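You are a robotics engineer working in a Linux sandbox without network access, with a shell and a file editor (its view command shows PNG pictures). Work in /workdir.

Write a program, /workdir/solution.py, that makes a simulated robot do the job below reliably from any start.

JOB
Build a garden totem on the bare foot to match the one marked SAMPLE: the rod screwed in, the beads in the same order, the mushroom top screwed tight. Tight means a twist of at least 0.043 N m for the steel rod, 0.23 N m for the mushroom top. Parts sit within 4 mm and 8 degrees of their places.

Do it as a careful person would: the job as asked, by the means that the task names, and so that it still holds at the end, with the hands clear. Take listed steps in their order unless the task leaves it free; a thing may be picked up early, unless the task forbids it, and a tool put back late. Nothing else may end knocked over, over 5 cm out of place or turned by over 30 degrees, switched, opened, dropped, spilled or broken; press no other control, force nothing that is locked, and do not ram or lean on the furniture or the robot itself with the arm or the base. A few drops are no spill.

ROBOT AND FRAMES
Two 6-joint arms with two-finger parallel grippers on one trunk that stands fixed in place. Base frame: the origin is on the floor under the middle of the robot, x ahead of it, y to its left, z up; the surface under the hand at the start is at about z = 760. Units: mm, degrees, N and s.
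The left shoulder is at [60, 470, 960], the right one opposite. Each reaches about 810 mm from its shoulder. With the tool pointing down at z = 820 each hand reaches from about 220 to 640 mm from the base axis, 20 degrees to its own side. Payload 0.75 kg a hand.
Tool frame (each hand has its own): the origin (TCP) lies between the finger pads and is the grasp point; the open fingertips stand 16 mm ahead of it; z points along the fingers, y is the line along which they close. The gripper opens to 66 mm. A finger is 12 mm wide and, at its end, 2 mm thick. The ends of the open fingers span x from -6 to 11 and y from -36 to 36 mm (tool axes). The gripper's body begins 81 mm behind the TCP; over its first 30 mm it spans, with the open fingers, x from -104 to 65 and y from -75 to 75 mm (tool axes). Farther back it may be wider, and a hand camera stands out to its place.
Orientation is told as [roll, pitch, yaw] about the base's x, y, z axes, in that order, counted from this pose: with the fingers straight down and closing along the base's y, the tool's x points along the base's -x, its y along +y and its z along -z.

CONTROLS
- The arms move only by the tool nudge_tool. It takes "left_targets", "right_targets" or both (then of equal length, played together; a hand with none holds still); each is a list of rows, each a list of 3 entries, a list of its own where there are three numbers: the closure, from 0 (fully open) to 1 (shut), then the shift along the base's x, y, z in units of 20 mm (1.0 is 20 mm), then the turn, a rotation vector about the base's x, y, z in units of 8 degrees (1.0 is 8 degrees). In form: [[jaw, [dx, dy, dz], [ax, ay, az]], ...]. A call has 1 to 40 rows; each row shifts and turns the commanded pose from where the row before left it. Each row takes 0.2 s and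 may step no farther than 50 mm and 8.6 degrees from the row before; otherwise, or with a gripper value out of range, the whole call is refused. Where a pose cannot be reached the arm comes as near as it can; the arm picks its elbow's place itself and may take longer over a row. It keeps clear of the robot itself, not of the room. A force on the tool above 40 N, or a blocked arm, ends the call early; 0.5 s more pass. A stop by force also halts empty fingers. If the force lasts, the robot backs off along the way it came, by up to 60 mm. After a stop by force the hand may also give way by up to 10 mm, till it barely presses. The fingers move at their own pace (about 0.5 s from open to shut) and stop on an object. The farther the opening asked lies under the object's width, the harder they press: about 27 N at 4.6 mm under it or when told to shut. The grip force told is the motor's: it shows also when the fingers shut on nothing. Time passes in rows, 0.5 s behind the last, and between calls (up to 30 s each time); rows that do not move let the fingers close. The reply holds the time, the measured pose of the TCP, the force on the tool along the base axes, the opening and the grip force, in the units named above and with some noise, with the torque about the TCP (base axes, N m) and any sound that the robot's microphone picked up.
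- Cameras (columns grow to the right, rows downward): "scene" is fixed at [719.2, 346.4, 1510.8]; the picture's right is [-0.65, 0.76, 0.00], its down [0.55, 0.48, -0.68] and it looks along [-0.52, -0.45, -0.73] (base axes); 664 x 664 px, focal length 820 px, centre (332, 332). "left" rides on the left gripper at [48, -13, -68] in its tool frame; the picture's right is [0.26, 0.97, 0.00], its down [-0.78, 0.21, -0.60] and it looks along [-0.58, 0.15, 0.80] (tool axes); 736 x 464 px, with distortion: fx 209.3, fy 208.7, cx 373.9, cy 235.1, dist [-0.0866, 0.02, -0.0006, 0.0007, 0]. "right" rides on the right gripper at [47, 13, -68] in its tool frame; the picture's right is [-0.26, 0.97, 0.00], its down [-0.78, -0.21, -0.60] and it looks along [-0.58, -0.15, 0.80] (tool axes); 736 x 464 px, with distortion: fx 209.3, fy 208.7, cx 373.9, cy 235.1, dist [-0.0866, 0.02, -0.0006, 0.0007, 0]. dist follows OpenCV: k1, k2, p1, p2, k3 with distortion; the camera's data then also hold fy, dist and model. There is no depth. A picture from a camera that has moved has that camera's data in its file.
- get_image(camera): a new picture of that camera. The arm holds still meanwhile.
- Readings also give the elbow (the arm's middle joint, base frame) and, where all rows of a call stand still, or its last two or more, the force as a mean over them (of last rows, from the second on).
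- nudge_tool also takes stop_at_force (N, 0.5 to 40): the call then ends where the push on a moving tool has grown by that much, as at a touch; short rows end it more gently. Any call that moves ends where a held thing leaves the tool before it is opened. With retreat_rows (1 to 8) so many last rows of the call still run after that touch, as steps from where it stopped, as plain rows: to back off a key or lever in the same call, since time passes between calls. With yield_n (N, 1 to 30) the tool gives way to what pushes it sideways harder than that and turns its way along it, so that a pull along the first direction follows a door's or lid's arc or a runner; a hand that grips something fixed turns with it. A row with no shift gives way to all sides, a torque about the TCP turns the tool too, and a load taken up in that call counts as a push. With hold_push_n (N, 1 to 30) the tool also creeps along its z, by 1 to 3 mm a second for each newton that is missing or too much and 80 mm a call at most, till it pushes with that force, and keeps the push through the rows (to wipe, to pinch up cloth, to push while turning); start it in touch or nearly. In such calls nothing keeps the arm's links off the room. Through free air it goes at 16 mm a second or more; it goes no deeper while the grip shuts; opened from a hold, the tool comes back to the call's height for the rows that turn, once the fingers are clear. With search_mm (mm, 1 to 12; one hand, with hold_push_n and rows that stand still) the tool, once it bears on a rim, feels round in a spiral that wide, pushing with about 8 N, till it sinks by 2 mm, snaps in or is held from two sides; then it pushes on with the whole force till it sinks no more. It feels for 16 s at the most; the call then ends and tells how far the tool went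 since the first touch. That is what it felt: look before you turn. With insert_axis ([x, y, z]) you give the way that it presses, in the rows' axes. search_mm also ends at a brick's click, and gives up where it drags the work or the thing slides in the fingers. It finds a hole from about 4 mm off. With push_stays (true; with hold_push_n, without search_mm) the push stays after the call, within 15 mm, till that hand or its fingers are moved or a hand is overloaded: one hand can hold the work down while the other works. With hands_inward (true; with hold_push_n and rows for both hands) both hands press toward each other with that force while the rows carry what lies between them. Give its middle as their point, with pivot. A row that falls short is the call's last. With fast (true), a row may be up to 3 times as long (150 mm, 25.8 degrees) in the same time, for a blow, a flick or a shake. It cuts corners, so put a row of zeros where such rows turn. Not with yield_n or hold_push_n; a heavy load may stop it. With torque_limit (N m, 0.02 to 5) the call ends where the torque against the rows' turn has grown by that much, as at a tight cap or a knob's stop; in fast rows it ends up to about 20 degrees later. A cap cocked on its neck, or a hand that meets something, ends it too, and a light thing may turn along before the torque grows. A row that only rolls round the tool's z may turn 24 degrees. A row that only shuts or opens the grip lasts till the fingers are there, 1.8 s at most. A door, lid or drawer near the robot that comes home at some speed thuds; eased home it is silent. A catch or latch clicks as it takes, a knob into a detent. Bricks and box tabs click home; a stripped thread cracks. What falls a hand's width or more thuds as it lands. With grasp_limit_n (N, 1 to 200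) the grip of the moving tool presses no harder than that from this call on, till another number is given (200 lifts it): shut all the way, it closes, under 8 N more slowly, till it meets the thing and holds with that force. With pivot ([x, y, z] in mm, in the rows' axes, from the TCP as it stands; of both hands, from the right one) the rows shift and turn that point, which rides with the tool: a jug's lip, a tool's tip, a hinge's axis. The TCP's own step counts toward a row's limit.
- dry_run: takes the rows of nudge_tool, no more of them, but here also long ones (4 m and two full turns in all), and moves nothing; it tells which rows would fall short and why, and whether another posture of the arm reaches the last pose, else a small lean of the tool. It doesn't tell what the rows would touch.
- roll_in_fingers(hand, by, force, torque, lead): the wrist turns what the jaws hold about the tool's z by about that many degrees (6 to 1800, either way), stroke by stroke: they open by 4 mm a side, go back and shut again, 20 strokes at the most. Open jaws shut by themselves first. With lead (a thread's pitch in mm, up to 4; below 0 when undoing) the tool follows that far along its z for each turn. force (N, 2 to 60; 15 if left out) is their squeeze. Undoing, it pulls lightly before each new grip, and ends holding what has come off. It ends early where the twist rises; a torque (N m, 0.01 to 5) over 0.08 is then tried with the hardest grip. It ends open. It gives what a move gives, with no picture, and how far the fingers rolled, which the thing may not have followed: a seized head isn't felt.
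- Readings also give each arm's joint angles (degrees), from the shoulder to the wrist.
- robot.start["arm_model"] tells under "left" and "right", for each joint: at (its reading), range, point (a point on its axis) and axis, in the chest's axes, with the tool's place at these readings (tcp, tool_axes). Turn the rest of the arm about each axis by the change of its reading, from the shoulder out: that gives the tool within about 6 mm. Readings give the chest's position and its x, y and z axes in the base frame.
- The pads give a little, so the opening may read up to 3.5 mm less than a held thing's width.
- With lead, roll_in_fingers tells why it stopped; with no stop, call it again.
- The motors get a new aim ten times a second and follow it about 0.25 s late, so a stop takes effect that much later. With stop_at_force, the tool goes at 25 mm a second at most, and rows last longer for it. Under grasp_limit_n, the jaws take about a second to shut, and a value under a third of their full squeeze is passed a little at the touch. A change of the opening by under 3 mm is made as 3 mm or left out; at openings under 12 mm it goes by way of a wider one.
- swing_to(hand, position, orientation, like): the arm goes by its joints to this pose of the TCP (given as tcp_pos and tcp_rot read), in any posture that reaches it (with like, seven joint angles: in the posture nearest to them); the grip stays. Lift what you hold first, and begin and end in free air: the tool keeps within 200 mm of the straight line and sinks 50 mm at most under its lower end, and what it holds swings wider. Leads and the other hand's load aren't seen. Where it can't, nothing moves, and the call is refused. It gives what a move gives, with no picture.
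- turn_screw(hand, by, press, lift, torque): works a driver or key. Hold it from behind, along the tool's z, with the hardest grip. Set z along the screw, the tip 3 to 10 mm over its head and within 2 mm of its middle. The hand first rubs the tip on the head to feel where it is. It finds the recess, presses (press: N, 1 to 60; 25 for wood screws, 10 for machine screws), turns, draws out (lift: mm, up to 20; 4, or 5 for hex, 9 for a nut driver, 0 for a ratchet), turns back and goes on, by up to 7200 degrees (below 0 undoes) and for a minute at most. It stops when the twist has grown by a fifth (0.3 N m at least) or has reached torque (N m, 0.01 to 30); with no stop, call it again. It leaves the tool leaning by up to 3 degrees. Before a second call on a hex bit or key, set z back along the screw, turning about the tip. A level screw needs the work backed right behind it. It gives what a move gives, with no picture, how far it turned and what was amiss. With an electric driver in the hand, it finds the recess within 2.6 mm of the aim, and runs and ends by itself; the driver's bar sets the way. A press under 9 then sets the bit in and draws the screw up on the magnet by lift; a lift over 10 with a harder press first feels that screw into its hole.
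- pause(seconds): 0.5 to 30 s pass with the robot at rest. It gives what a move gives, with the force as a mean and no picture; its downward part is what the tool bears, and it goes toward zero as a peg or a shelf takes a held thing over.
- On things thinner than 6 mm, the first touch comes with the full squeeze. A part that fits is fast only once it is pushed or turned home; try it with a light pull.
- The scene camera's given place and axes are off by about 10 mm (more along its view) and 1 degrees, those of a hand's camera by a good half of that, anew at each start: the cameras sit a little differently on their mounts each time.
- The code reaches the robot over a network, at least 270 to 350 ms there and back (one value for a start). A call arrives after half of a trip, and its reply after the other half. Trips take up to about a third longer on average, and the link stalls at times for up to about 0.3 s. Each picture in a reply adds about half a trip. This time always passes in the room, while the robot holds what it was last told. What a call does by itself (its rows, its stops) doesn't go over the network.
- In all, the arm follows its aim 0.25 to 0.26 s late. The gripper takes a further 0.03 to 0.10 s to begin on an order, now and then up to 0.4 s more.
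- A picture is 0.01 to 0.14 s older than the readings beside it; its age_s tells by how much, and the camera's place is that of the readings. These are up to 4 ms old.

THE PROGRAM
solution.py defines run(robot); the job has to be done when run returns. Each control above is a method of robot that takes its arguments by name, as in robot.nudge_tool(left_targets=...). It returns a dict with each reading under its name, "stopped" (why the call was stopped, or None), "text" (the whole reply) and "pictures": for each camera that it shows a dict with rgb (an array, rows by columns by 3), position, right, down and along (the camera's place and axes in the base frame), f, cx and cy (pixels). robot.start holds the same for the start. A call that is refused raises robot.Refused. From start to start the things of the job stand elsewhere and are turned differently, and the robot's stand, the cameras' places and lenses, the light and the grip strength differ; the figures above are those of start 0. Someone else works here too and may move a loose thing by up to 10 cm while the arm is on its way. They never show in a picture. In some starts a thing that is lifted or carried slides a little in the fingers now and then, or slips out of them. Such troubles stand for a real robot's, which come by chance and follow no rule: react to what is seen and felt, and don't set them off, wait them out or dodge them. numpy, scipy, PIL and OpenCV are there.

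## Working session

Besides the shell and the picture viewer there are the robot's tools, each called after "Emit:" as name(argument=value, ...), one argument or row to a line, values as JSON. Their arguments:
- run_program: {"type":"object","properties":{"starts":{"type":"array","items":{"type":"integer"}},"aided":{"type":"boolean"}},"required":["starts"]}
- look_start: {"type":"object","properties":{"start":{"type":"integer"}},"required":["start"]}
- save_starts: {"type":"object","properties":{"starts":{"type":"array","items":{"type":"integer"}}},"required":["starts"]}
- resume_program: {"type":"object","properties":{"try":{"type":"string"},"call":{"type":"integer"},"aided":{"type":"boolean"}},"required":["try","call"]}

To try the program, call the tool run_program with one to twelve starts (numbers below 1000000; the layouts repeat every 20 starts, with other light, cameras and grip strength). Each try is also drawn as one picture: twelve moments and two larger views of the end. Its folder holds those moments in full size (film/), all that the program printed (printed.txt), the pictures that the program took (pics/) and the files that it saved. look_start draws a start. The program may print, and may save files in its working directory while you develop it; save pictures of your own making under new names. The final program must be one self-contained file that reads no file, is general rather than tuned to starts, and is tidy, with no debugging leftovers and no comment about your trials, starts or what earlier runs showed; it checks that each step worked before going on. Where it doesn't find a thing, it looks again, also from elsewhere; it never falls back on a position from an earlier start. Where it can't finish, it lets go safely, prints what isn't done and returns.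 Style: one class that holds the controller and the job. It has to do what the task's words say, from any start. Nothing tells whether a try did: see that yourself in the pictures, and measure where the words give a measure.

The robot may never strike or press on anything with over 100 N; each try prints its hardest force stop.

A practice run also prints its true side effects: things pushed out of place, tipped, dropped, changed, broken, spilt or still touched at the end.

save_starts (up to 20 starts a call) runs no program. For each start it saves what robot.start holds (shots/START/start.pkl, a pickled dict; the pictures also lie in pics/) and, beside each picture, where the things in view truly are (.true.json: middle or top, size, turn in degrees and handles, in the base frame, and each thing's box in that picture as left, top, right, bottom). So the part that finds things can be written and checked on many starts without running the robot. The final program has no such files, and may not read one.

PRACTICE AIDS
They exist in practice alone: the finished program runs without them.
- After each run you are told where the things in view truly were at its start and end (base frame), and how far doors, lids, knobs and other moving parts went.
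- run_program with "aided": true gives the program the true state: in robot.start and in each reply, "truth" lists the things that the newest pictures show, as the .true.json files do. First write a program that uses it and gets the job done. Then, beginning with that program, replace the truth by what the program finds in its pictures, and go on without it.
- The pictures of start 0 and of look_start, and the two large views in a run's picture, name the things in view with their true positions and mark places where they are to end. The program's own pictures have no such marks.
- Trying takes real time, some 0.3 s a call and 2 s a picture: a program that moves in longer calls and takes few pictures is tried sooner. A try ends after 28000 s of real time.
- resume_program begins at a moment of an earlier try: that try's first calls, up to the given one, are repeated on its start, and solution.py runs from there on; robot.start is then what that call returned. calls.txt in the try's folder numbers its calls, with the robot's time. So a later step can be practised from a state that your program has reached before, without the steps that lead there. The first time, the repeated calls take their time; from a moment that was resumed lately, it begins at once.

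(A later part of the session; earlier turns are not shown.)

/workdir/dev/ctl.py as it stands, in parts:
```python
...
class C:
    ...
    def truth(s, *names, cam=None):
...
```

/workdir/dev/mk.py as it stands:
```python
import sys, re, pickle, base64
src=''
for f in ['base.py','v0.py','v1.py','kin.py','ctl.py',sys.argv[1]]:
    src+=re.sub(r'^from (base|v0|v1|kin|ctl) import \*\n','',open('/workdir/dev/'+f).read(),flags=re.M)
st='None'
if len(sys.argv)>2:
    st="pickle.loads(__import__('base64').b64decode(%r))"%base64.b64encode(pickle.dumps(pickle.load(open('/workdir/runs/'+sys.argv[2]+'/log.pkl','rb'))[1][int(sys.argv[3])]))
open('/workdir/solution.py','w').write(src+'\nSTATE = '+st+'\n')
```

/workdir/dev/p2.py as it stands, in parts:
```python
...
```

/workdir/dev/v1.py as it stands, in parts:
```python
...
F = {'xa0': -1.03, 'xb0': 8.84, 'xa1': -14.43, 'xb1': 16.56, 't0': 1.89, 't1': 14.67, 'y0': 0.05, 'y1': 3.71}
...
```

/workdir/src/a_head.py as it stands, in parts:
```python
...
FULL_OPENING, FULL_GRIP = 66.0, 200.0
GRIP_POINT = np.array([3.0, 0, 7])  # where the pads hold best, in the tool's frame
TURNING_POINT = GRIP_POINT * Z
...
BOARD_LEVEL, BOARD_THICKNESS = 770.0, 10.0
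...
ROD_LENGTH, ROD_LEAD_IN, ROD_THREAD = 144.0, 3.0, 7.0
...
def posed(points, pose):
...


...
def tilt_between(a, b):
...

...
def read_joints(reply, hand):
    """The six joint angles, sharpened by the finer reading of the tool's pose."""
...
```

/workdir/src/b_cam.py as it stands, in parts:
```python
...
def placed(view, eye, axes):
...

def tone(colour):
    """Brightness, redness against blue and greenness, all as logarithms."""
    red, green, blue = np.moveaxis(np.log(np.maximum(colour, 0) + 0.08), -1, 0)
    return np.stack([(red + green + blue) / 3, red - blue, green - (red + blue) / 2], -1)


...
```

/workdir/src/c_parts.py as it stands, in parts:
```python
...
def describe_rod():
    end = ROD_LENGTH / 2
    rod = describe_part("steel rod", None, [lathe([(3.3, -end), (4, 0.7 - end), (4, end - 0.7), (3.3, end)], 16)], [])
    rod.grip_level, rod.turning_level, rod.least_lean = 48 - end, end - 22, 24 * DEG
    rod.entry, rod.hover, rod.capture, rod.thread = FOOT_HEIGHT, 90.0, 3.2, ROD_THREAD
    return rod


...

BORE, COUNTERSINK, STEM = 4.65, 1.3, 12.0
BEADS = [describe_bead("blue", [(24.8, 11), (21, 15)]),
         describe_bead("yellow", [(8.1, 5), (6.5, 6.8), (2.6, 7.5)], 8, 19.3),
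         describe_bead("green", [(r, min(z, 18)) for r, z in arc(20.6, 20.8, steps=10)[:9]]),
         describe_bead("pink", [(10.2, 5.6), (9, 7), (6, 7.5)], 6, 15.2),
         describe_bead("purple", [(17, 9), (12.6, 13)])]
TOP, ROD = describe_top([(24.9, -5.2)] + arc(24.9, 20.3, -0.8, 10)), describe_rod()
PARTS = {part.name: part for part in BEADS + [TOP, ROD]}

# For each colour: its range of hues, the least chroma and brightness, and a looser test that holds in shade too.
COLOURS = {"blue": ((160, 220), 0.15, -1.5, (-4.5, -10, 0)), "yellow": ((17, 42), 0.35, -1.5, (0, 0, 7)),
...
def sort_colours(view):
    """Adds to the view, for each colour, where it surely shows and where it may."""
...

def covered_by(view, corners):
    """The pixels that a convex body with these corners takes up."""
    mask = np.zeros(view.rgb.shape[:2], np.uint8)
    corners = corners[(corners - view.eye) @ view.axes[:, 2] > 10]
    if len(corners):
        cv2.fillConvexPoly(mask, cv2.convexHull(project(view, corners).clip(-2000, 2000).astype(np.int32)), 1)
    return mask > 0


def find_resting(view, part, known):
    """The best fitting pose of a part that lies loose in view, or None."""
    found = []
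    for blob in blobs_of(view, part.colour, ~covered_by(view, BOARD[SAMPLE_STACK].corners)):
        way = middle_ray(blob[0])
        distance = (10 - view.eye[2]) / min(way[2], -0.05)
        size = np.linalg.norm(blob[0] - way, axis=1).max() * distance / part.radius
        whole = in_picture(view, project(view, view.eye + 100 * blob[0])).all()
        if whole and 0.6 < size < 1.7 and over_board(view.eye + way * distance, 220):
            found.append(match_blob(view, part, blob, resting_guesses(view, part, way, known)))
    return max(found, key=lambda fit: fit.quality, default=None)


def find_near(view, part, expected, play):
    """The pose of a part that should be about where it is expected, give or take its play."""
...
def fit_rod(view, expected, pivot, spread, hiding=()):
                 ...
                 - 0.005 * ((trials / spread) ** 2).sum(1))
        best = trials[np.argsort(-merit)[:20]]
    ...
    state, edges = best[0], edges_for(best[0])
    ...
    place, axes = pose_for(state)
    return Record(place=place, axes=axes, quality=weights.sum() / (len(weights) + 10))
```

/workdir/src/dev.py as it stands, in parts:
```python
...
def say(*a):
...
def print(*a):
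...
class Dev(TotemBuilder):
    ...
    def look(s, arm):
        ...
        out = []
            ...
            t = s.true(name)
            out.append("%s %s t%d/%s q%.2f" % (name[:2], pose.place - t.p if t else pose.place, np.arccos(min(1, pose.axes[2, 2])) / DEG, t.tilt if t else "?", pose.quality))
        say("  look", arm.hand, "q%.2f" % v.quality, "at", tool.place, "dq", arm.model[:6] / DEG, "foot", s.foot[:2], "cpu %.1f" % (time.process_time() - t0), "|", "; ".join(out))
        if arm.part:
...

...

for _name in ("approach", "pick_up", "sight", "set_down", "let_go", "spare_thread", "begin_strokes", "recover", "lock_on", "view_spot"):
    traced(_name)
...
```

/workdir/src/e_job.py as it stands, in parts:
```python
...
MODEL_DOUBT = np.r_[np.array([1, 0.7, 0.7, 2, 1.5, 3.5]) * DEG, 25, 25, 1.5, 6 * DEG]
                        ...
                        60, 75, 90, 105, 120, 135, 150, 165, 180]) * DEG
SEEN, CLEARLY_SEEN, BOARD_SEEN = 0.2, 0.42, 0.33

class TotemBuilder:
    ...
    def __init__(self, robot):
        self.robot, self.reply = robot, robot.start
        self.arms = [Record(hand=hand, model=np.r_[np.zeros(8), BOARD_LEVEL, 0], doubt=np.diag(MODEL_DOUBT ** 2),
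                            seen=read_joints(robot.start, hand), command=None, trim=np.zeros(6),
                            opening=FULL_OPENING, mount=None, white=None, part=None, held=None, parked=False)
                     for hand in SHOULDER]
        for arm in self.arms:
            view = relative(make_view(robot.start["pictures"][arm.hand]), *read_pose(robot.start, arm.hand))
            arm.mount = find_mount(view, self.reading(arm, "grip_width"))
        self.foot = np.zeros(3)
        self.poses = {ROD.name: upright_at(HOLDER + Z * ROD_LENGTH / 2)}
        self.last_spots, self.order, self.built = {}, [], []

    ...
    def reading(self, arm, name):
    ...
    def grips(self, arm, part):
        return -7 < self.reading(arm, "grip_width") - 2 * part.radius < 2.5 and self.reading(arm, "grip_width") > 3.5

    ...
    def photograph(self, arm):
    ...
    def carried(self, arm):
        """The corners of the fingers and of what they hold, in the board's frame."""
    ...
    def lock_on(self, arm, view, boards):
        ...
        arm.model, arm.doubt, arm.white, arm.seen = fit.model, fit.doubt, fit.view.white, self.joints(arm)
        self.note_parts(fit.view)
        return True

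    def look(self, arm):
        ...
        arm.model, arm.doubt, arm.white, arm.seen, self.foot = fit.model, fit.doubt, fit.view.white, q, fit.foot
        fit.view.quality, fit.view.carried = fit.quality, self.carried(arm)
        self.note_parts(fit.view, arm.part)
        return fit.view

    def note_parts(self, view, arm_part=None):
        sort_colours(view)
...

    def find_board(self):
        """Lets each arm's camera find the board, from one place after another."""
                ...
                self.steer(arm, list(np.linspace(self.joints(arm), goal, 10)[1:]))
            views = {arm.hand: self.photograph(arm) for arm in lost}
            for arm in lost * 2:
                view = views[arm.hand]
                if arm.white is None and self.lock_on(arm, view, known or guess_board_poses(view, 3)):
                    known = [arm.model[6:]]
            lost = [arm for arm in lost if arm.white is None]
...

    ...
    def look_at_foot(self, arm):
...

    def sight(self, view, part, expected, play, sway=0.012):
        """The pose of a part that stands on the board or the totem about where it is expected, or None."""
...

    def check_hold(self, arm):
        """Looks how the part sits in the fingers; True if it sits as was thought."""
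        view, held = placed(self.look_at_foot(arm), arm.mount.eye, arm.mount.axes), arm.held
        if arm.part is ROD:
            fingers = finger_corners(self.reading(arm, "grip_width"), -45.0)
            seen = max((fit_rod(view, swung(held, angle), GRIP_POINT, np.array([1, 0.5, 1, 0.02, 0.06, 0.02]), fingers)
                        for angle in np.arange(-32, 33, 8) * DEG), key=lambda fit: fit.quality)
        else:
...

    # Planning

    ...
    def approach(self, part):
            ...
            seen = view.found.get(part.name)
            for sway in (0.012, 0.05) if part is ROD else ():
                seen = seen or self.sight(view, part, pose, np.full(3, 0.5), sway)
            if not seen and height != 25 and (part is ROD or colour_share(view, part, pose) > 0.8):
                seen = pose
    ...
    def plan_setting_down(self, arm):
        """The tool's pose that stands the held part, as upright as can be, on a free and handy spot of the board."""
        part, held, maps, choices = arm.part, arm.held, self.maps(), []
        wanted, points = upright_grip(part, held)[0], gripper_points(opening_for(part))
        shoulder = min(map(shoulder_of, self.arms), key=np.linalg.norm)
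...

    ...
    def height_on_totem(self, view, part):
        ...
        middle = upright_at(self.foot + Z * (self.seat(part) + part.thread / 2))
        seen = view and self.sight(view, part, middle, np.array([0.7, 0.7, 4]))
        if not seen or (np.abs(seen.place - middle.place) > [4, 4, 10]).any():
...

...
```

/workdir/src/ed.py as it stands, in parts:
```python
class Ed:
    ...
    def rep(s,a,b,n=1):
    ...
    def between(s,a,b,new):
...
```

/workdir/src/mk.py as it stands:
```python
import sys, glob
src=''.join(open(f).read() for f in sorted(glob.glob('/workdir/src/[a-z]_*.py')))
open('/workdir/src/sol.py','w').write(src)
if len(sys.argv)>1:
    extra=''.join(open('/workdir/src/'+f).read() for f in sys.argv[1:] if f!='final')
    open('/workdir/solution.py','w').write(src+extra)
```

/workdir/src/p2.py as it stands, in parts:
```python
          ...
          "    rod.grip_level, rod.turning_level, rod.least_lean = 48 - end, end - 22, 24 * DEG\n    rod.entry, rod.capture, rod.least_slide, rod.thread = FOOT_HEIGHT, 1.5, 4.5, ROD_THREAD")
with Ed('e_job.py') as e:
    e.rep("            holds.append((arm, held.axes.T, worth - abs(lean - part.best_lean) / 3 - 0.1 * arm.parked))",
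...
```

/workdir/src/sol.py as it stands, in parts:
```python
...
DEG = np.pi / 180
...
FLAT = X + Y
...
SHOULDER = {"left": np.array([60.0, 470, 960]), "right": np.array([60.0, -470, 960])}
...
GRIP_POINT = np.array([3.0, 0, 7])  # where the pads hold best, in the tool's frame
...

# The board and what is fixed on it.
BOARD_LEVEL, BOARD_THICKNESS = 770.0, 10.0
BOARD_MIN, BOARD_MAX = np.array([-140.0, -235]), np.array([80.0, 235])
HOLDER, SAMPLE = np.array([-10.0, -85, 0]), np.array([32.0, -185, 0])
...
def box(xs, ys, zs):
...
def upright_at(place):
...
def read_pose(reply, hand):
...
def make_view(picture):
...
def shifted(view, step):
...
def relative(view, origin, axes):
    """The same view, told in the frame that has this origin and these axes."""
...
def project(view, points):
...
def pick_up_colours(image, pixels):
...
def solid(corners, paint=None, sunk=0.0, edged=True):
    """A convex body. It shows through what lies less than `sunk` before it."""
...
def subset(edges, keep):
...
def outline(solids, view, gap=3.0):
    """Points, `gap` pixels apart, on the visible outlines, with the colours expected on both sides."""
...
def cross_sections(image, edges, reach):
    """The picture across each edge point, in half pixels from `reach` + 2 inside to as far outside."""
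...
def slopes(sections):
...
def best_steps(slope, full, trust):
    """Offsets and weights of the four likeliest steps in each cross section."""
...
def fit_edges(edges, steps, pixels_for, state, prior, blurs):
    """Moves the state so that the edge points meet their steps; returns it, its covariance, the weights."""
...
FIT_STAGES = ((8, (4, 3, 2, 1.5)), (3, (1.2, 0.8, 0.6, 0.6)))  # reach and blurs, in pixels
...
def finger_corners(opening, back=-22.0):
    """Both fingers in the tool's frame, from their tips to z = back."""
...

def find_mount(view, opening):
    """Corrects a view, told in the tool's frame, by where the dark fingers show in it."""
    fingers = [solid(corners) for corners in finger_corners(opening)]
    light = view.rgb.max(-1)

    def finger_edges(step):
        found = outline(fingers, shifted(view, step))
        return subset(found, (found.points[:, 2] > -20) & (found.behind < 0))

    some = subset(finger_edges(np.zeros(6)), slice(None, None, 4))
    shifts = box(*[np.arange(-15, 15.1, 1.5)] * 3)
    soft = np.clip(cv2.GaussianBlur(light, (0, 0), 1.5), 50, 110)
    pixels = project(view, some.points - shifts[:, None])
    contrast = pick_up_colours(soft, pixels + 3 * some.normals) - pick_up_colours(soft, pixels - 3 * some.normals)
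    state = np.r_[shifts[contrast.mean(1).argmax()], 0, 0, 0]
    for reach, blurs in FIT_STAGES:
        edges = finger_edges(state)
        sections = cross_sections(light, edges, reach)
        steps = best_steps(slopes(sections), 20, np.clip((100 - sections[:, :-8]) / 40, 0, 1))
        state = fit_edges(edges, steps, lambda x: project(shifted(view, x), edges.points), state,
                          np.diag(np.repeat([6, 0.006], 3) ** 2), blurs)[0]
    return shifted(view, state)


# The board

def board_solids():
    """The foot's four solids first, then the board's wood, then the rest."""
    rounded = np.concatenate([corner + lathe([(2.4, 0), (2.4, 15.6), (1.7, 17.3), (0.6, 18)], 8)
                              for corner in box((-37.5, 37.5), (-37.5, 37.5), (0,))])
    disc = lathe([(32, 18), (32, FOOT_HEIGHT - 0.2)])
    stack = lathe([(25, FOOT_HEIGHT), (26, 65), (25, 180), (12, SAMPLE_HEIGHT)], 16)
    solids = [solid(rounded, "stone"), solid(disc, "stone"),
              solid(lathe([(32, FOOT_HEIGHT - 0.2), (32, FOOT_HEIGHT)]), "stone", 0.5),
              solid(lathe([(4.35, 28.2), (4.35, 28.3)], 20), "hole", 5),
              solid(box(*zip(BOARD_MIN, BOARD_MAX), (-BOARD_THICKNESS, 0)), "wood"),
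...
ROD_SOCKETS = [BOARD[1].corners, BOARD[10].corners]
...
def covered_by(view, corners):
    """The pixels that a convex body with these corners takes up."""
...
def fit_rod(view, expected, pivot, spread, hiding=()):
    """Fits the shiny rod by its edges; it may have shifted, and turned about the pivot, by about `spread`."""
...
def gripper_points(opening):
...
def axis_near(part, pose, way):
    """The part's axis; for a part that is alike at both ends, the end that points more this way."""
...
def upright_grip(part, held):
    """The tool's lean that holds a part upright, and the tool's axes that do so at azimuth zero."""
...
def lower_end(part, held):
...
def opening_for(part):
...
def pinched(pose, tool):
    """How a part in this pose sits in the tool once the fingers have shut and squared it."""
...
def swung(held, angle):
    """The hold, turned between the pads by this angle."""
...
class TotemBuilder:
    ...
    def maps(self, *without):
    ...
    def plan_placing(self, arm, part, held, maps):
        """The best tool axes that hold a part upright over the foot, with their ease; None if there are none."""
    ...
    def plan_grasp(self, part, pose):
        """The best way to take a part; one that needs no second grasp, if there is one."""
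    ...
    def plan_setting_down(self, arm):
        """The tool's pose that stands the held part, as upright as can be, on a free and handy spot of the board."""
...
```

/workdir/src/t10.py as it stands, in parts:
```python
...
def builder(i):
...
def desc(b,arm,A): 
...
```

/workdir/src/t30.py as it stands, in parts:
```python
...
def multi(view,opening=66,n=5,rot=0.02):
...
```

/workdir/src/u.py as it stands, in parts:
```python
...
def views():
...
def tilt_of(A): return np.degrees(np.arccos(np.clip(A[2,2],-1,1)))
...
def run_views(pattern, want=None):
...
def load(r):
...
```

View /workdir/pics/a.png

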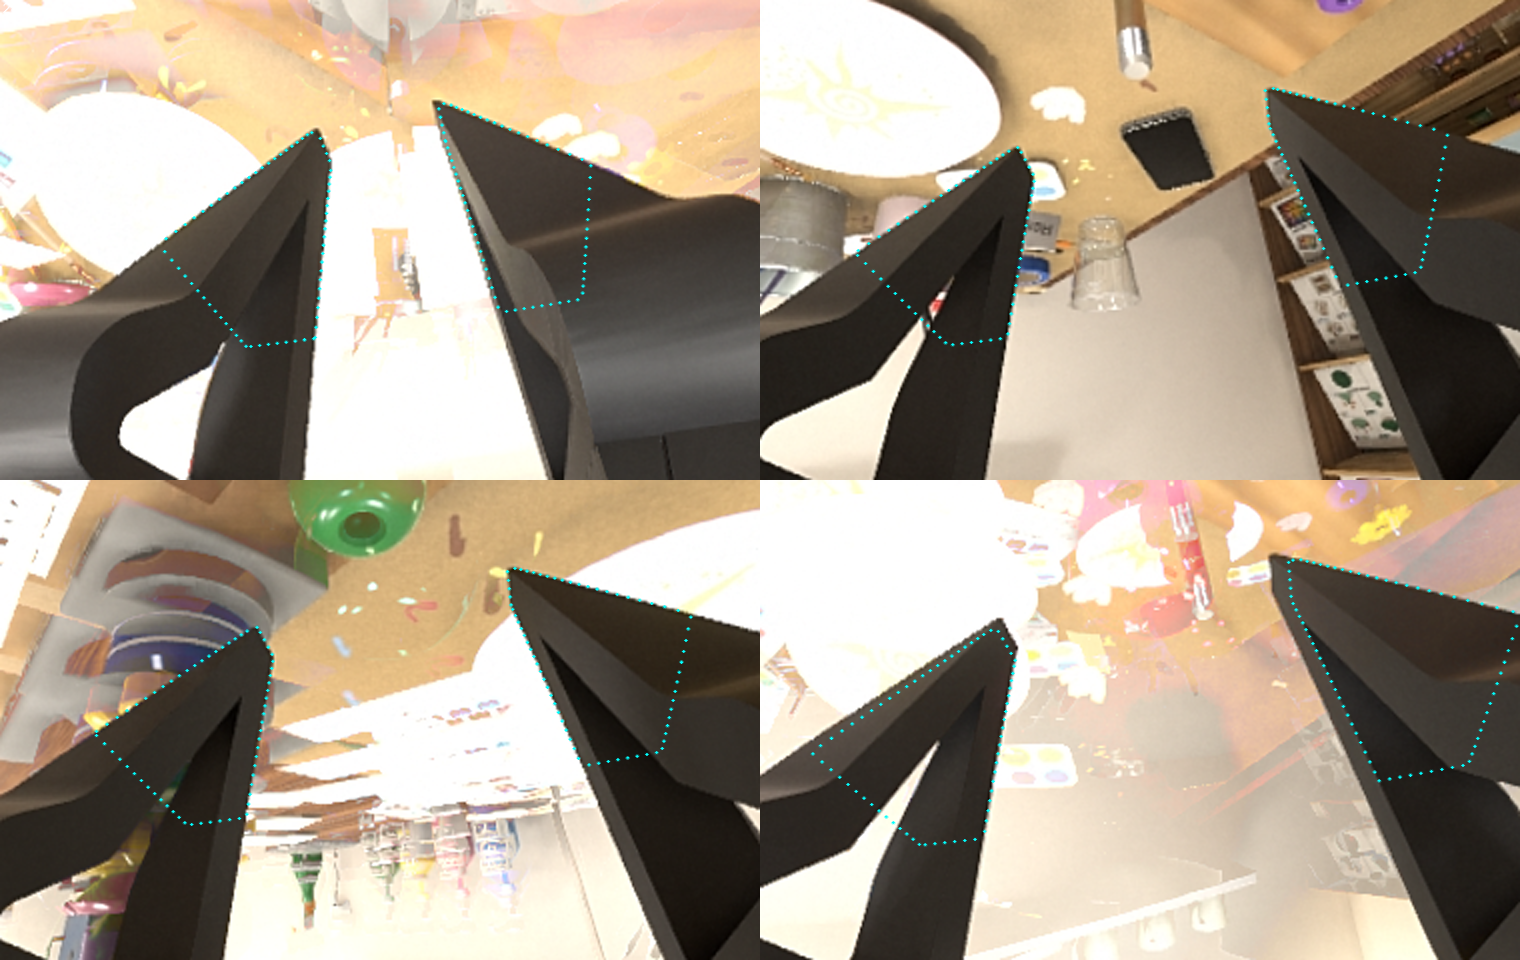

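```bash
cd /workdir/src; cat > p3.py <<'E'
from ed import Ed
with Ed('b_cam.py') as e:
    e.between('def find_mount(view, opening):','# The board\n','''def find_mount(view, opening):
    """Corrects a view, told in the tool's frame, by where the dark fingers show in it."""
    fingers, light = [solid(corners) for corners in finger_corners(opening)], view.rgb.max(-1)
    shade = np.percentile(light[np.any([covered_by(view, body.corners) for body in fingers], 0)], 30)
    backdrop = np.clip((cv2.GaussianBlur(light, (0, 0), 1.0) / shade - 1.4) / 1.2, 0, 1).astype(np.float32)
    spread = np.repeat([6, 0.01], 3)

    def finger_edges(step):
        found = outline(fingers, shifted(view, step))
        return subset(found, (found.points[:, 2] > -20) & (found.behind < 0))

    def sharpened(state):
        for reach, blurs in FIT_STAGES:
            edges = finger_edges(state)
            behind = cross_sections(backdrop, edges, reach)
            trust = (1 - behind[:, :-8]) * (0.2 + 0.8 * behind[:, 8:])
            steps = best_steps(slopes(cross_sections(light, edges, reach)), shade / 3, trust)
            state, _, weights = fit_edges(edges, steps, lambda x: project(shifted(view, x), edges.points), state,
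                                          np.diag(spread ** 2), blurs)
        return weights.mean() - 0.002 * ((state / spread) ** 2).sum(), state

    some, shifts = subset(finger_edges(np.zeros(6)), slice(None, None, 4)), box(*[np.arange(-22.5, 23, 1.5)] * 3)
    pixels = project(view, some.points - shifts[:, None])
    inner, outer = (pick_up_colours(backdrop, pixels + step * some.normals) for step in (-3, 3))
    contrast, fits = (outer - inner).mean(1), []
    for _ in range(6):
        shift = shifts[contrast.argmax()]
        contrast[np.linalg.norm(shifts - shift, axis=1) < 4] = -1
        fits.append(sharpened(np.r_[shift, 0, 0, 0]))
    FITS[:] = fits
    return shifted(view, max(fits, key=lambda fit: fit[0])[1])


FITS = []
''')
E
cat ed.py; python3 p3.py; python3 mk.py; cat > t33.py <<'E'
from t30 import *
import sol
rows=[]
for i in sorted(map(int,os.listdir('/workdir/shots'))):
    s=pickle.load(open('/workdir/shots/%d/start.pkl'%i,'rb'))
    for h in SHOULDER:
        v=relative(make_view(s['pictures'][h]),*read_pose(s,h)); t0=time.time(); m=find_mount(v,66); F=sorted(sol.FITS,key=lambda f:-f[0]); t0=time.time()-t0
        g=lambda x: (GRIP_POINT-shifted(v,x).eye)@shifted(v,x).axes
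        other=[f for f in F if np.linalg.norm(g(f[1])-g(F[0][1]))>1]
        o=multi(v)[0][1]
        rows.append((F[0][0]-(other[0][0] if other else 0),i,h,'q%.2f n%d'%(F[0][0],len(F)-len(other)),F[0][1][:3],F[0][1][3:]/DEG,g(F[0][1])-g(o),t0))
rows.sort(key=lambda r:r[0])
for r in rows[:12]: print('%.2f'%r[0],*r[1:-1],'%.1f'%r[-1])
print()
for r in sorted(rows,key=lambda r:-np.linalg.norm(r[-2]))[:6]: print('%.2f'%r[0],*r[1:-1])
print(np.mean([r[-2] for r in rows],0),np.std([r[5] for r in rows],0))
E
python3 t33.py
```

```text
class Ed:
    def __init__(s,f): s.f='/workdir/src/'+f; s.s=open(s.f).read()
    def rep(s,a,b,n=1):
        assert s.s.count(a)==n,(s.s.count(a),a)
        s.s=s.s.replace(a,b); return s
    def between(s,a,b,new):
        i=s.s.index(a); j=s.s.index(b,i) if b else len(s.s)
        s.s=s.s[:i]+new+s.s[j:]; return s
    def __enter__(s): return s
    def __exit__(s,t,*a):
        if t is None: open(s.f,'w').write(s.s)
0.08 119 right q0.53 n4 [ 5.14  5.22 -3.86] [ 0.09 -0.12 -0.32] [-0.04  0.03 -0.05] 0.1
0.09 19 right q0.62 n3 [-1.1  -4.46  7.16] [ 0.16 -0.1   0.06] [ 0.02 -0.01  0.01] 0.1
0.11 133 left q0.63 n4 [ 3.25 -1.5  -9.36] [-0.21 -0.18  0.22] [-0.01  0.02  0.02] 0.1
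0.12 153 left q0.60 n3 [-9.15  1.58  9.2 ] [-0.17 -0.42  0.21] [-0.01  0.01  0.02] 0.1
0.14 19 left q0.68 n4 [ 0.4   2.84 -3.63] [ 0.07 -0.38  0.12] [ 0.01  0.04 -0.03] 0.1
0.16 13 right q0.64 n5 [-6.23  4.48 -0.46] [-0.37 -0.07  0.19] [-0.    0.03 -0.04] 0.1
0.17 147 left q0.55 n5 [-15.46  -3.17   7.13] [ 0.2  -0.27  0.42] [ 0.01  0.09 -0.07] 0.1
0.17 18 left q0.66 n5 [ 5.57  4.17 -7.65] [-0.12 -0.19 -0.16] [-0.04  0.01  0.02] 0.1
0.18 143 left q0.53 n3 [-5.67 -1.21 -5.8 ] [-0.15 -0.33  0.47] [0.01 0.04 0.03] 0.1
0.18 115 left q0.70 n4 [-3.63 -4.43 -5.42] [ 0.18  0.02 -0.7 ] [-0.03 -0.01  0.04] 0.1
0.18 103 left q0.60 n5 [-2.51  6.43 -5.69] [-0.39 -0.01 -0.34] [-0.07 -0.03  0.04] 0.1
0.18 128 left q0.66 n5 [-0.09 -0.18 -4.75] [ 0.1  -0.08 -0.06] [-0.    0.01 -0.  ] 0.1

0.89 15 right q0.89 n6 [ 1.36  3.33 -0.99] [-0.03  0.48  0.09] [-2.67 -1.64  7.11]
0.85 50 right q0.85 n6 [ 8.86  3.35 -2.24] [ 0.14 -0.12 -0.19] [-2.63 -1.37  6.49]
0.69 140 left q0.69 n6 [-0.25 -2.89 -6.15] [-0.46 -0.1  -0.13] [-0.06 -0.02  0.12]
0.26 113 right q0.78 n5 [-0.24  5.88  1.22] [-0.24 -0.18 -0.4 ] [-0.04  0.04 -0.1 ]
0.17 147 left q0.55 n5 [-15.46  -3.17   7.13] [ 0.2  -0.27  0.42] [ 0.01  0.09 -0.07]
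0.79 110 left q0.79 n6 [ 2.49  0.91 -3.09] [-0.3  -0.36 -0.41] [-0.08  0.    0.08]
[-0.04 -0.01  0.09] [0.28 0.24 0.3 ]
```

```bash
cd /workdir/src; cat > t34.py <<'E'
from u import *
import random
random.seed(1)
R=run_views('02[45]*',lambda r: r.quality>0.33 and 'steel rod' in r.truth and r.n<200 and r.part!='steel rod' and len(r.built)<=1)
out={}
random.shuffle(R)
for r in R[:420]:
    v=load(r); p=r.truth['steel rod']['p']
    for name,exp,play in (('holder',HOLDER+72*Z,np.full(3,.5)),('foot',r.foot+95.5*Z,np.array([.7,.7,4]))):
        there=np.linalg.norm((p-exp)[:2])<4 and r.truth['steel rod']['tilt']<5
        e=upright_at(exp); f=fit_rod(v,e,exp*FLAT,np.r_[play,.012,.012,.001],v.carried+ROD_SOCKETS)
        out.setdefault((name,there),[]).append((f.quality,r.tag,np.linalg.norm(exp-v.eye)))
for k,L in out.items():
    L.sort(); q=[l[0] for l in L]; print(k,len(L),np.percentile(q,[0,2,5,25,50,75,95,98,100]))
    print('   ',['%.2f %s d%d'%l for l in (L[:8] if k[1] else L[-8:])])
E
python3 t34.py
```

```text
('holder', np.False_) 282 [0.   0.   0.   0.12 0.17 0.2  0.27 0.31 0.4 ]
    ['0.30 025/17:187 d160', '0.31 025/46:149 d209', '0.31 024/11:76 d199', '0.33 024/18:197 d190', '0.35 024/14:140 d201', '0.35 025/50:149 d197', '0.37 024/9:75 d198', '0.40 024/18:123 d200']
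('foot', True) 240 [0.   0.   0.   0.55 0.61 0.67 0.73 0.74 0.77]
    ['0.00 024/10:153 d155', '0.00 024/10:156 d161', '0.00 024/12:172 d208', '0.00 024/14:184 d132', '0.00 024/14:186 d122', '0.00 024/9:191 d108', '0.00 024/9:193 d104', '0.00 024/9:195 d109']
('holder', True) 101 [0.47 0.5  0.52 0.6  0.66 0.7  0.77 0.77 0.78]
    ['0.47 025/43:9 d180', '0.50 025/8:9 d282', '0.50 024/8:9 d282', '0.50 024/9:9 d178', '0.51 025/46:9 d277', '0.52 025/58:9 d279', '0.53 024/8:14 d123', '0.53 025/8:14 d123']
('foot', np.False_) 143 [0.   0.   0.   0.07 0.11 0.14 0.22 0.23 0.34]
    ['0.22 024/19:159 d327', '0.22 024/19:169 d407', '0.23 024/19:171 d429', '0.23 025/46:9 d337', '0.23 024/19:193 d327', '0.24 025/50:9 d349', '0.26 024/19:166 d302', '0.34 024/19:132 d303']
```

```bash
cd /workdir/runs; for p in "steel rod" "blue bead" "yellow bead" "green bead" "pink bead" "purple bead" "mushroom top"; do echo -n "$p: "; grep -h "sight view $p.*0.7 0.7 4" 02[0-5]*/log.txt | sed 's/.*-> //' | grep -o "q0\.[0-9]*\|None" | sort | head -14 | tr '\n' ' '; grep -h "sight view $p.*0.7 0.7 4" 02[0-5]*/log.txt | wc -l; done; grep  "sight view steel rod.*0.7 0.7 4" 02[0-5]*/log.txt | grep "q0.[234]" | cut -c1-220
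```

```text
steel rod: None None None None None None None None None None None None None None 120
blue bead: None q0.23 q0.24 q0.25 q0.27 q0.27 q0.27 q0.28 q0.28 q0.30 q0.31 q0.32 q0.32 q0.33 24
yellow bead: None q0.48 q0.48 q0.49 q0.50 q0.50 q0.52 q0.52 q0.52 q0.53 q0.53 q0.53 q0.53 q0.53 24
green bead: q0.37 q0.42 q0.43 q0.44 q0.46 q0.47 q0.47 q0.48 q0.48 q0.49 q0.50 q0.50 q0.50 q0.51 23
pink bead: q0.49 q0.49 q0.50 q0.51 q0.51 q0.52 q0.52 q0.52 q0.52 q0.53 q0.53 q0.54 q0.54 q0.55 23
purple bead: q0.35 q0.37 q0.40 q0.41 q0.42 q0.44 q0.45 q0.45 q0.45 q0.45 q0.47 q0.48 q0.49 q0.50 23
mushroom top: None None None None None None None None None None None None None None 92
024_start17/log.txt: 206   322   sight view steel rod pose([ 0.1  0.  95.5] z[0.0, 0.0, 1.0]) [0.7 0.7 4. ] -> pose([ 1.2  1.1 96.9] z[0.01, 0.01, 1.0] q0.22) | true [-60. 140.   4.] t90 y-127
024_start17/log.txt: 220   354   sight view steel rod pose([ 0.   0.4 95.5] z[0.0, 0.0, 1.0]) [0.7 0.7 4. ] -> pose([-2.   0.1 96.3] z[-0.02, -0.0, 1.0] q0.25) | true [-60. 140.   4.] t90 y-127
024_start17/log.txt: 246   413   sight view steel rod pose([ 0.   0.4 95.5] z[0.0, 0.0, 1.0]) [0.7 0.7 4. ] -> pose([-2.3  0.1 95.8] z[-0.02, -0.0, 1.0] q0.20) | true [-60. 140.   4.] t90 y-127
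024_start17/log.txt: 264   454   sight view steel rod pose([ 0.   0.3 95.5] z[0.0, 0.0, 1.0]) [0.7 0.7 4. ] -> pose([-2.4  0.  96. ] z[-0.02, -0.0, 1.0] q0.21) | true [-60. 140.   4.] t90 y-127
024_start19/log.txt: 223   447   sight view steel rod pose([ 0.2  0.  95.5] z[0.0, 0.0, 1.0]) [0.7 0.7 4. ] -> pose([ 0.   0.1 86.2] z[-0.0, 0.0, 1.0] q0.23) | true [-85.2 212.1   4. ] t90 y159
```

```bash
cd /workdir/runs; grep "sight view \(mushroom\|blue\|yellow\).*0.7 0.7 4.*None" 02[0-5]*/log.txt | sed 's/pose(.*None/None/' | cut -c1-150 | awk -F: '{c[$1]++; if (c[$1]<3) print}'; grep -h "sight view mushroom.*0.7 0.7 4" 02[45]*/log.txt | grep -o "q0\.[0-9]*" | sort | head -8 | tr '\n' ' '; cat ../src/p2.py | head -5; cat ../src/t17.py
```

```text
020_start1/log.txt: 588  1165   sight view mushroom top None | true [-14. -20. 178.] t0 y22
020_start1/log.txt: 590  1170   sight view mushroom top None | true [-14. -20. 178.] t0 y22
020_start16/log.txt: 274   576   sight view yellow bead None | true [ 66. -83.   8.] t0 y-82
020_start4/log.txt: 509  1064   sight view mushroom top None | true [265. -32.  30.] t90 y-103
020_start4/log.txt: 511  1069   sight view mushroom top None | true [265. -32.  30.] t90 y-103
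024_start18/log.txt: 255   434   sight view blue bead None | true [ 1.  1. 45.] t0 y70
024_start18/log.txt: 413   702   sight view mushroom top None | true [141. 181.  11.] t131 y-69
024_start9/log.txt: 373   762   sight view mushroom top None | true [-86.  20.  20.] t0 y1
q0.43 q0.48 q0.51 q0.51 q0.51 q0.52 q0.52 q0.52 from ed import Ed
with Ed('c_parts.py') as e:
    e.rep("grip_level=0.0,\n","grip_level=0.0, turning_level=0.0,\n")
    e.rep("best_lean=25 * DEG, entry","least_lean=-np.pi, entry")
    e.rep("    top.grip_level, top.capture, top.thread = dome[1][1] - 1, 1.6, TOP_THREAD","    top.grip_level = top.turning_level = dome[1][1] - 1\n    top.capture, top.thread = 1.6, TOP_THREAD")
from u import *
want={'020_start3':(22,26,32,50,74),'020_start18':(23,34,46,76),'020_start1':(36,37),'020_start15':(33,34),'020_start13':(34,35)}
ims=[]
for d,ns in want.items():
  for r in run_views(d,lambda r:r.n in ns and r.part):
    v=load(r); t=r.truth['steel rod']['p']; held=Record(**r.held); tool=v.tool
    w=placed(v,*r.mount)
    f=fit_rod(w,held,GRIP_POINT,np.array([1,.5,2,.02,.08,.02]),finger_corners(r.opening,-45.))
    c=project(v,Z*36).astype(int); e=outline(ROD.solids,relative(w,f.place,f.axes),3)
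    g=posed(GRIP_POINT,tool); g=posed(held.place,tool)+(tool.axes@axis_near(ROD,held,-Z))*50; ax=unit(g-t); end=t-72*ax
    ims.append(label(draw(v,[e.pixels,project(v,(end+circle(8)*3.3))],(c[0]-20,c[1]-22,c[0]+20,c[1]+28),5),'%s'%(r.tag[4:])))
    print(r.tag,'est',posed(lower_end(ROD,held),tool),'fit',posed(lower_end(ROD,f),tool),'true~',end,'q%.2f'%f.quality)
save('g2',sheet(ims,6))
```

```bash
cd /workdir/src; cat > p4.py <<'E'
from ed import Ed
with Ed('a_head.py') as e:
    e.rep("GRIP_POINT = np.array([3.0, 0, 7])","GRIP_POINT = np.array([2.0, 0, 7])")
with Ed('b_cam.py') as e:
    e.rep("    FITS[:] = fits\n","")
    e.rep("FITS = []\n","")
    e.rep("def tone(colour):",'''def covered_by(view, corners):
    """The pixels that a convex body with these corners takes up."""
    mask = np.zeros(view.rgb.shape[:2], np.uint8)
    corners = corners[(corners - view.eye) @ view.axes[:, 2] > 10]
    if len(corners):
        cv2.fillConvexPoly(mask, cv2.convexHull(project(view, corners).clip(-2000, 2000).astype(np.int32)), 1)
    return mask > 0


def tone(colour):''')
with Ed('c_parts.py') as e:
    e.between("def covered_by(view, corners):","def find_resting","")
    e.rep("48 - end, end - 22, 24 * DEG","48 - end, end - 22, 29 * DEG")
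    e.rep("PARTS = {part.name: part for part in BEADS + [TOP, ROD]}\n","PARTS = {part.name: part for part in BEADS + [TOP, ROD]}\nIN_HOLDER = upright_at(HOLDER + Z * ROD_LENGTH / 2)\n")
    e.rep('''    return Record(place=place, axes=axes, quality=weights.sum() / (len(weights) + 10))
''','''    return Record(place=place, axes=axes, quality=weights.sum() / (len(weights) + 10))


def find_standing(view, part, expected, play):
    """The pose of a part that stands about where it is expected, or None."""
    if part is ROD:
        pose = fit_rod(view, expected, expected.place * FLAT, np.r_[play, 0.02, 0.02, 0.001], view.carried + ROD_SOCKETS)
    else:
        pose = find_near(view, part, expected, play)
    return pose if pose.quality > (CLEARLY_SEEN if part is ROD else SEEN) else None


def find_held(view, part, held, opening):
    """How a part sits in the fingers, for a view told in the tool's frame; `held` unless it clearly sits otherwise."""
    if part is ROD:
        spread, fingers = np.array([1, 0.5, 1, 0.02, 0.06, 0.02]), finger_corners(opening, -45.0)
        fits = [fit_rod(view, swung(held, angle), GRIP_POINT, spread, fingers) for angle in np.arange(-32, 33, 8) * DEG]
        seen = max(fits, key=lambda fit: fit.quality)
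        clear = seen.quality > max(CLEARLY_SEEN, fits[len(fits) // 2].quality + 0.1)
        return seen if clear and tilt_between(seen.axes[:, 2], held.axes[:, 2]) > 12 * DEG else held
    seen = find_near(view, part, held, np.array([2, 1, 2.0]))
    shift = np.linalg.norm(lower_end(part, seen) - lower_end(part, held))
    tilt = tilt_between(axis_near(part, seen, held.axes[:, 2]), held.axes[:, 2])
    return seen if seen.quality > SEEN and (tilt > 6 * DEG or shift > 2.5) else held
''')
    e.rep("BORE, COUNTERSINK, STEM = 4.65, 1.3, 12.0\n","SEEN, CLEARLY_SEEN = 0.2, 0.42  # shares of a part's outline\nBORE, COUNTERSINK, STEM = 4.65, 1.3, 12.0\n")
with Ed('e_job.py') as e:
    e.rep("SEEN, CLEARLY_SEEN, BOARD_SEEN = 0.2, 0.42, 0.33","BOARD_SEEN = 0.33")
    e.between("        self.arms = [Record(hand","        self.last_spots, self.order",'''        self.arms = [Record(hand=hand, model=np.r_[np.zeros(8), BOARD_LEVEL, 0], doubt=np.diag(MODEL_DOUBT ** 2),
                            mount=relative(make_view(robot.start["pictures"][hand]), *read_pose(robot.start, hand)),
                            seen=read_joints(robot.start, hand), command=None, trim=np.zeros(6),
                            opening=FULL_OPENING, white=None, part=None, held=None, parked=False)
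                     for hand in SHOULDER]
        self.foot, self.poses = np.zeros(3), {ROD.name: IN_HOLDER}
''')
    e.rep('''        return -7 < self.reading(arm, "grip_width") - 2 * part.radius < 2.5 and self.reading(arm, "grip_width") > 3.5''',
          '''        return max(2 * part.radius - 7, 2) < self.reading(arm, "grip_width") < 2 * part.radius + 2.5''')
    e.rep("        self.note_parts(fit.view)\n","        self.note_parts(arm, fit.view)\n")
    e.rep('''        fit.view.quality, fit.view.carried = fit.quality, self.carried(arm)
        self.note_parts(fit.view, arm.part)
''','''        fit.view.quality = fit.quality
        self.note_parts(arm, fit.view)
''')
    e.between("    def note_parts(self","    def find_board",'''    def note_parts(self, arm, view):
        sort_colours(view)
        view.found, view.carried = {}, self.carried(arm)
        for name, part in PARTS.items():
            if name not in self.built and part is not arm.part:
                pose = find_loose(view, part, self.poses.get(name))
                if pose:
                    self.poses[name] = view.found[name] = pose

''')
    e.rep('''            views = {arm.hand: self.photograph(arm) for arm in lost}
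''','''            views = {arm.hand: self.photograph(arm) for arm in lost}
            for arm in lost:
                arm.mount.rgb = np.maximum(arm.mount.rgb, views[arm.hand].rgb)  # only the fingers stay dark
                arm.mount = find_mount(arm.mount, self.reading(arm, "grip_width"))
''')
    e.between("    def sight(self","    # Planning",'''    def check_hold(self, arm):
        """Looks how the part sits in the fingers; True if it sits as was thought."""
        view, held = placed(self.look_at_foot(arm), arm.mount.eye, arm.mount.axes), arm.held
        arm.held = find_held(view, arm.part, held, self.reading(arm, "grip_width"))
        return arm.held is held

''')
    e.rep('''            for sway in (0.012, 0.05) if part is ROD else ():
                seen = seen or self.sight(view, part, pose, np.full(3, 0.5), sway)
''','')
    e.rep("seen = view and self.sight(view, part, middle,","seen = view and find_standing(view, part, middle,")
    e.rep('''        """The tool's pose that stands the held part, as upright as can be, on a free and handy spot of the board."""''',
          '''        """The tool's pose that stands the held part on a free and handy spot of the board; the rod is laid down."""''')
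    e.rep("wanted, points = upright_grip(part, held)[0], gripper_points(opening_for(part))",
          "wanted = upright_grip(part, held)[0] - (part is ROD) * np.pi / 2\n        points = np.r_[gripper_points(opening_for(part)), posed(part.bulk, held) - 2 * Z][:None if part is ROD else -len(part.bulk)]")
    e.rep("points = np.r_[gripper_points(opening_for(part)), posed(part.bulk, held) - 2 * Z][:None if part is ROD else -len(part.bulk)]","points = gripper_points(opening_for(part))")
with Ed('c_parts.py') as e:
    e.rep('''def find_held(view''','''def find_loose(view, part, known):
    """The pose of a part that isn't on the totem yet, or None; less has to show where it is known to be."""
    if part is ROD:
        return find_standing(view, ROD, IN_HOLDER, np.full(3, 0.5)) and IN_HOLDER
    pose = find_resting(view, part, known)
    again = pose and known and np.linalg.norm(pose.place - known.place) < 3
    return pose if pose and pose.quality > CLEARLY_SEEN - 0.1 * bool(again) else None


def find_held(view''')
with Ed('dev.py') as e:
    e.rep('"sight", ','"height_on_totem", ')
    e.rep("pose.quality))\n        say(\"  look\"","getattr(pose, 'quality', 1)))\n        say(\"  look\"")
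E
python3 p4.py && python3 mk.py dev.py && python3 -c "import sol" && cat t18.py t19.py t13.py t14.py t15.py | head -60
```

```text
from u import *
import sol
V=[v for v in all_views() if 'top' in v.parts and v.parts['top'].tilt>5]
orig=sol.fit_part
def fp(view,part,g):
    f=orig(view,part,g); print('   ',f.place,'t%d q%.2f rar %d'%(tilt_of(f.axes),f.quality,g.rarity)); return f
sol.fit_part=fp
for v in V:
    print(v.tag,v.parts['top']); f=find_resting(v,TOP); print(f and (tilt_of(f.axes),f.quality))
from t10 import *
for lv in (48,75):
  ROD.grip_level=lv-72; out=[]
  for i in range(20):
    b=builder(i); part=ROD
    try:
        g=b.plan_grasp(part,b.poses[part.name]); g.held=pinched(g.pose,g); del b.poses[part.name]
        pl=b.plan_placing(g.arm,part,g.held,b.maps(*b.built))
        out.append('%d: %.1f %s>%s'%(i,g.ease,desc(b,g.arm,g.axes),'%.1f'%pl.ease if pl else 'NONE'))
    except RuntimeError as e: out.append('%d: %s'%(i,e))
  print(' | '.join(out))
from t10 import *
b=builder(16); part=BEADS[1]; pose=b.poses[part.name]
b.poses[ROD.name]=upright_at(Z*92); b.poses['blue bead']=upright_at(Z*45); maps=b.maps(part.name); pts=gripper_points(61.8)
arm=b.arms[1]
for lean in (40,42,44):
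    for az in (-1,0,1,2):
        A=leaning(az*DEG,lean*DEG); g=grasp_with(part,pose,A,maps)
        q=joints_for(arm,g.place,A); P=arm_points(arm,q,pts); c,r=cells_of(P).T; H=P[:,2]-maps[0,r,c]; k=H.argmin()
        low=(H<1.5)
        d1=(np.linalg.norm(P[:,:2],axis=1)-4)[P[:,2]<166].min(); d2=(np.linalg.norm((P-SAMPLE)[:,:2],axis=1)-26)[P[:,2]<194].min()
        print(lean,az,g.place.round(),(q/DEG).round(),'%.1f %.1f'%(d1,d2),low.sum(),pts[low[:len(pts)]].round()[:3].tolist(),H[low][:3].round())
from u import *
R=run_views('018*',lambda r:r.n<=21 and r.eye[2]>200); ims=[]
print([(o and ''.join(b.name[0] for b in o)) for r in R for o in [read_order(load(r),SAMPLE)]])
import sol
R=run_views('018_start2',lambda r:r.n in (123,249,365,366,367,368,369,370,371))
orig=sol.fit_part
def fp(view,part,g):
    f=orig(view,part,g); print('   ',f.place,'t%d q%.2f rar %d'%(tilt_of(f.axes),f.quality,g.rarity)); return f
sol.fit_part=fp
for r in R: print(r.tag,r.truth['mushroom top']['p']); find_resting(load(r),TOP)
from u import *
V,S=pickle.load(open('/workdir/runs/018_start0/views.pkl','rb'))
st=pickle.loads(S[44])
s,T=shot(0)
class Fake:
    Refused=ValueError; start=s
b=TotemBuilder(Fake())
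for a,d in zip(b.arms,st.pop('arms')): vars(a).update(d)
vars(b).update(st); b.order=BEADS
plan=b.plan_strokes(ROD); arm=plan.arm
print(np.array([joints_for(arm,b.foot+Z*144-A@GRIP_POINT,A) for A in plan.sweep])/DEG)
for n in (44,177):
    st=pickle.loads(S[n]); a=st['arms'][1]; v=[v for v in V if v['n']<=n][-1]
    print(n,a['command']/DEG,a['seen']/DEG,v['n'])
```

```bash
cd /workdir/src; cat t10.py; cat > t35.py <<'E'
from t10 import *
out=[]
for i in range(20):
    b=builder(i); part=ROD
    try:
        g=b.plan_grasp(part,b.poses[part.name]); g.held=pinched(g.pose,g); del b.poses[part.name]
        pl=b.plan_placing(g.arm,part,g.held,b.maps(*b.built))
        g.arm.part,g.arm.held=part,g.held
        p,A=b.plan_setting_down(g.arm)
        print('%d: %.1f %s>%s'%(i,g.ease,desc(b,g.arm,g.axes),'%.1f'%pl.ease if pl else 'NONE'),'| down',p,desc(b,g.arm,A),'tilt',tilt_of(A@g.held.axes).round(),(p+A@g.held.place))
    except RuntimeError as e: print('%d: %s'%(i,e))
E
python3 t35.py
```

```text
from u import *
import sys
class Fake:
    Refused=ValueError
def builder(i):
    s,T=shot(i); o,B=board_of(T); r=Fake(); r.start=s; b=TotemBuilder.__new__(TotemBuilder); b.robot=r; b.reply=s
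    b.arms=[Record(hand=h,model=np.r_[np.zeros(6),o,heading(B[:,0])],parked=False,part=None,mount=relative(make_view(s['pictures'][h]),*read_pose(s,h))) for h in SHOULDER]
    b.foot=np.zeros(3); b.poses={ROD.name: upright_at(HOLDER + Z * ROD_LENGTH / 2)}; b.built=[]; b.order=BEADS; b.last_spots={}
    for k,v in things(T,o,B).items():
        if k=='rod': continue
        p=v.p; ax=Z
        if v.tilt>2:
            d=np.array([p[0]-np.clip(p[0],-110,50),p[1]-np.clip(p[1],-205,205),0]); d=unit(d) if d.any() else X
            if v.tilt>80: d=circle(12)[int(sys.argv[1]) if len(sys.argv)>1 else 0]
            ax=Z*np.cos(v.tilt*DEG)+d*np.sin(v.tilt*DEG)
        b.poses[K[k].name]=Record(place=p,axes=tilt_to(ax))
    return b
def desc(b,arm,A): 
    az=heading(np.cross(A[:,1],Z)); return '%s az%4d l%3d'%(arm.hand[0],wrap(az-heading(-shoulder_of(arm)))/DEG,np.arctan2(A[:,2]@unit(np.cross(A[:,1],Z)),-A[2,2])/DEG)
if __name__=='__main__':
  for i in (16,2,15):
    b=builder(i); out=[]; t=time.time()
    for part in [ROD]+BEADS+[TOP]:
        try:
            g=b.plan_grasp(part,b.poses[part.name]); g.held=pinched(g.pose,g); del b.poses[part.name]
            pl=b.plan_placing(g.arm,part,g.held,b.maps(*b.built))
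            out.append('%s %.1f: %s>%s'%(part.name[:2],g.ease,desc(b,g.arm,g.axes),desc(b,g.arm,pl.axes)[2:] if pl else 'NONE %d'%(upright_grip(part,g.held)[0]/DEG)))
            if not pl:
                g.arm.part,g.arm.held=part,g.held; p,A=b.plan_setting_down(g.arm); c=p+A@g.held.place; g2=b.plan_grasp(part,upright_at(c*FLAT+Z*part.height/2))
                out.append('DOWN %s %s again %s %s'%(c.round(),desc(b,g.arm,A),desc(b,g2.arm,g2.axes),bool(b.plan_placing(g2.arm,part,pinched(g2.pose,g2),b.maps(*b.built)))))
        except RuntimeError as e: out.append(str(e).upper())
        b.poses[part.name]=upright_at(Z*b.seat(part)); b.built.append(part.name)
        if part is ROD or part is TOP:
            p=b.plan_strokes(part); out.append('[%s %d]'%(desc(b,p.arm,p.sweep[0]),p.angle/DEG))
    print(i,' | '.join(out),'%.0fs'%(time.time()-t),flush=True)
0: 1.0 l az  -5 l 40>0.9 | down [-127.59   89.79   19.04] l az  55 l-38 tilt 78.0 [-110.     90.     19.74]
1: 1.0 l az  -8 l 32>0.9 | down [-94.83 188.41  18.19] l az  12 l-46 tilt 78.0 [-80.   180.    19.76]
2: 0.7 r az -46 l 32>1.0 | down [-93.07 -87.96  18.17] r az 125 l-45 tilt 78.0 [-110.    -90.     19.74]
3: 1.0 l az  -5 l 32>0.9 | down [ -7.05 209.78  18.15] l az  49 l-46 tilt 78.0 [ 10.   210.    19.71]
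4: 0.9 l az  -6 l 32>1.0 | down [-122.98  221.06   18.15] l az   8 l-46 tilt 78.0 [-110.    210.     19.71]
5: 0.9 l az  -6 l 32>1.0 | down [-122.36  191.75   18.15] l az   5 l-46 tilt 78.0 [-110.    180.     19.71]
6: 0.7 r az-145 l 32>0.7 | down [-118.44   75.18   18.17] r az  19 l-46 tilt 78.0 [-110.     90.     19.74]
7: 1.0 l az  -7 l 32>1.0 | down [-127.05  210.18   18.19] l az  41 l-45 tilt 78.0 [-110.    210.     19.76]
8: 1.0 l az  -5 l 40>0.9 | down [-121.17  223.58   19.04] l az   4 l-38 tilt 78.0 [-110.    210.     19.74]
9: 1.0 l az  -7 l 32>1.0 | down [-127.05  210.18   18.19] l az  41 l-45 tilt 78.0 [-110.    210.     19.76]
10: 1.0 l az  -5 l 40>0.9 | down [-101.38  105.33   19.04] l az -64 l-38 tilt 78.0 [-110.     90.     19.74]
11: 0.8 r az -30 l 32>1.0 | down [-93.15 -32.64  18.17] r az 125 l-46 tilt 78.0 [-110.    -30.     19.74]
12: 1.0 l az  -8 l 32>0.9 | down [-119.12  224.41   18.19] l az -15 l-46 tilt 78.0 [-110.    210.     19.76]
13: 1.0 r az  -9 l 40>1.0 | down [-99.01 196.27  19.07] r az 139 l-38 tilt 78.0 [-110.    210.     19.77]
14: 1.0 l az  -7 l 32>1.0 | down [-97.05 209.59  18.19] l az  43 l-46 tilt 78.0 [-80.   210.    19.76]
15: 1.0 l az  -5 l 32>0.9 | down [-34.56 218.87  18.15] l az  17 l-46 tilt 78.0 [-20.   210.    19.71]
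16: 1.0 l az  -7 l 32>1.0 | down [-118.37  224.86   18.19] l az -18 l-45 tilt 78.0 [-110.    210.     19.76]
17: 1.0 l az  -4 l 32>1.0 | down [-126.51  124.28   18.19] l az  30 l-46 tilt 78.0 [-110.    120.     19.76]
18: 1.0 l az  -5 l 40>0.9 | down [-125.38   51.47   19.04] l az  83 l-38 tilt 78.0 [-110.     60.     19.74]
19: 1.0 r az  -9 l 40>1.0 | down [-102.73  196.02   19.07] r az-103 l-38 tilt 78.0 [-110.    180.     19.77]
```

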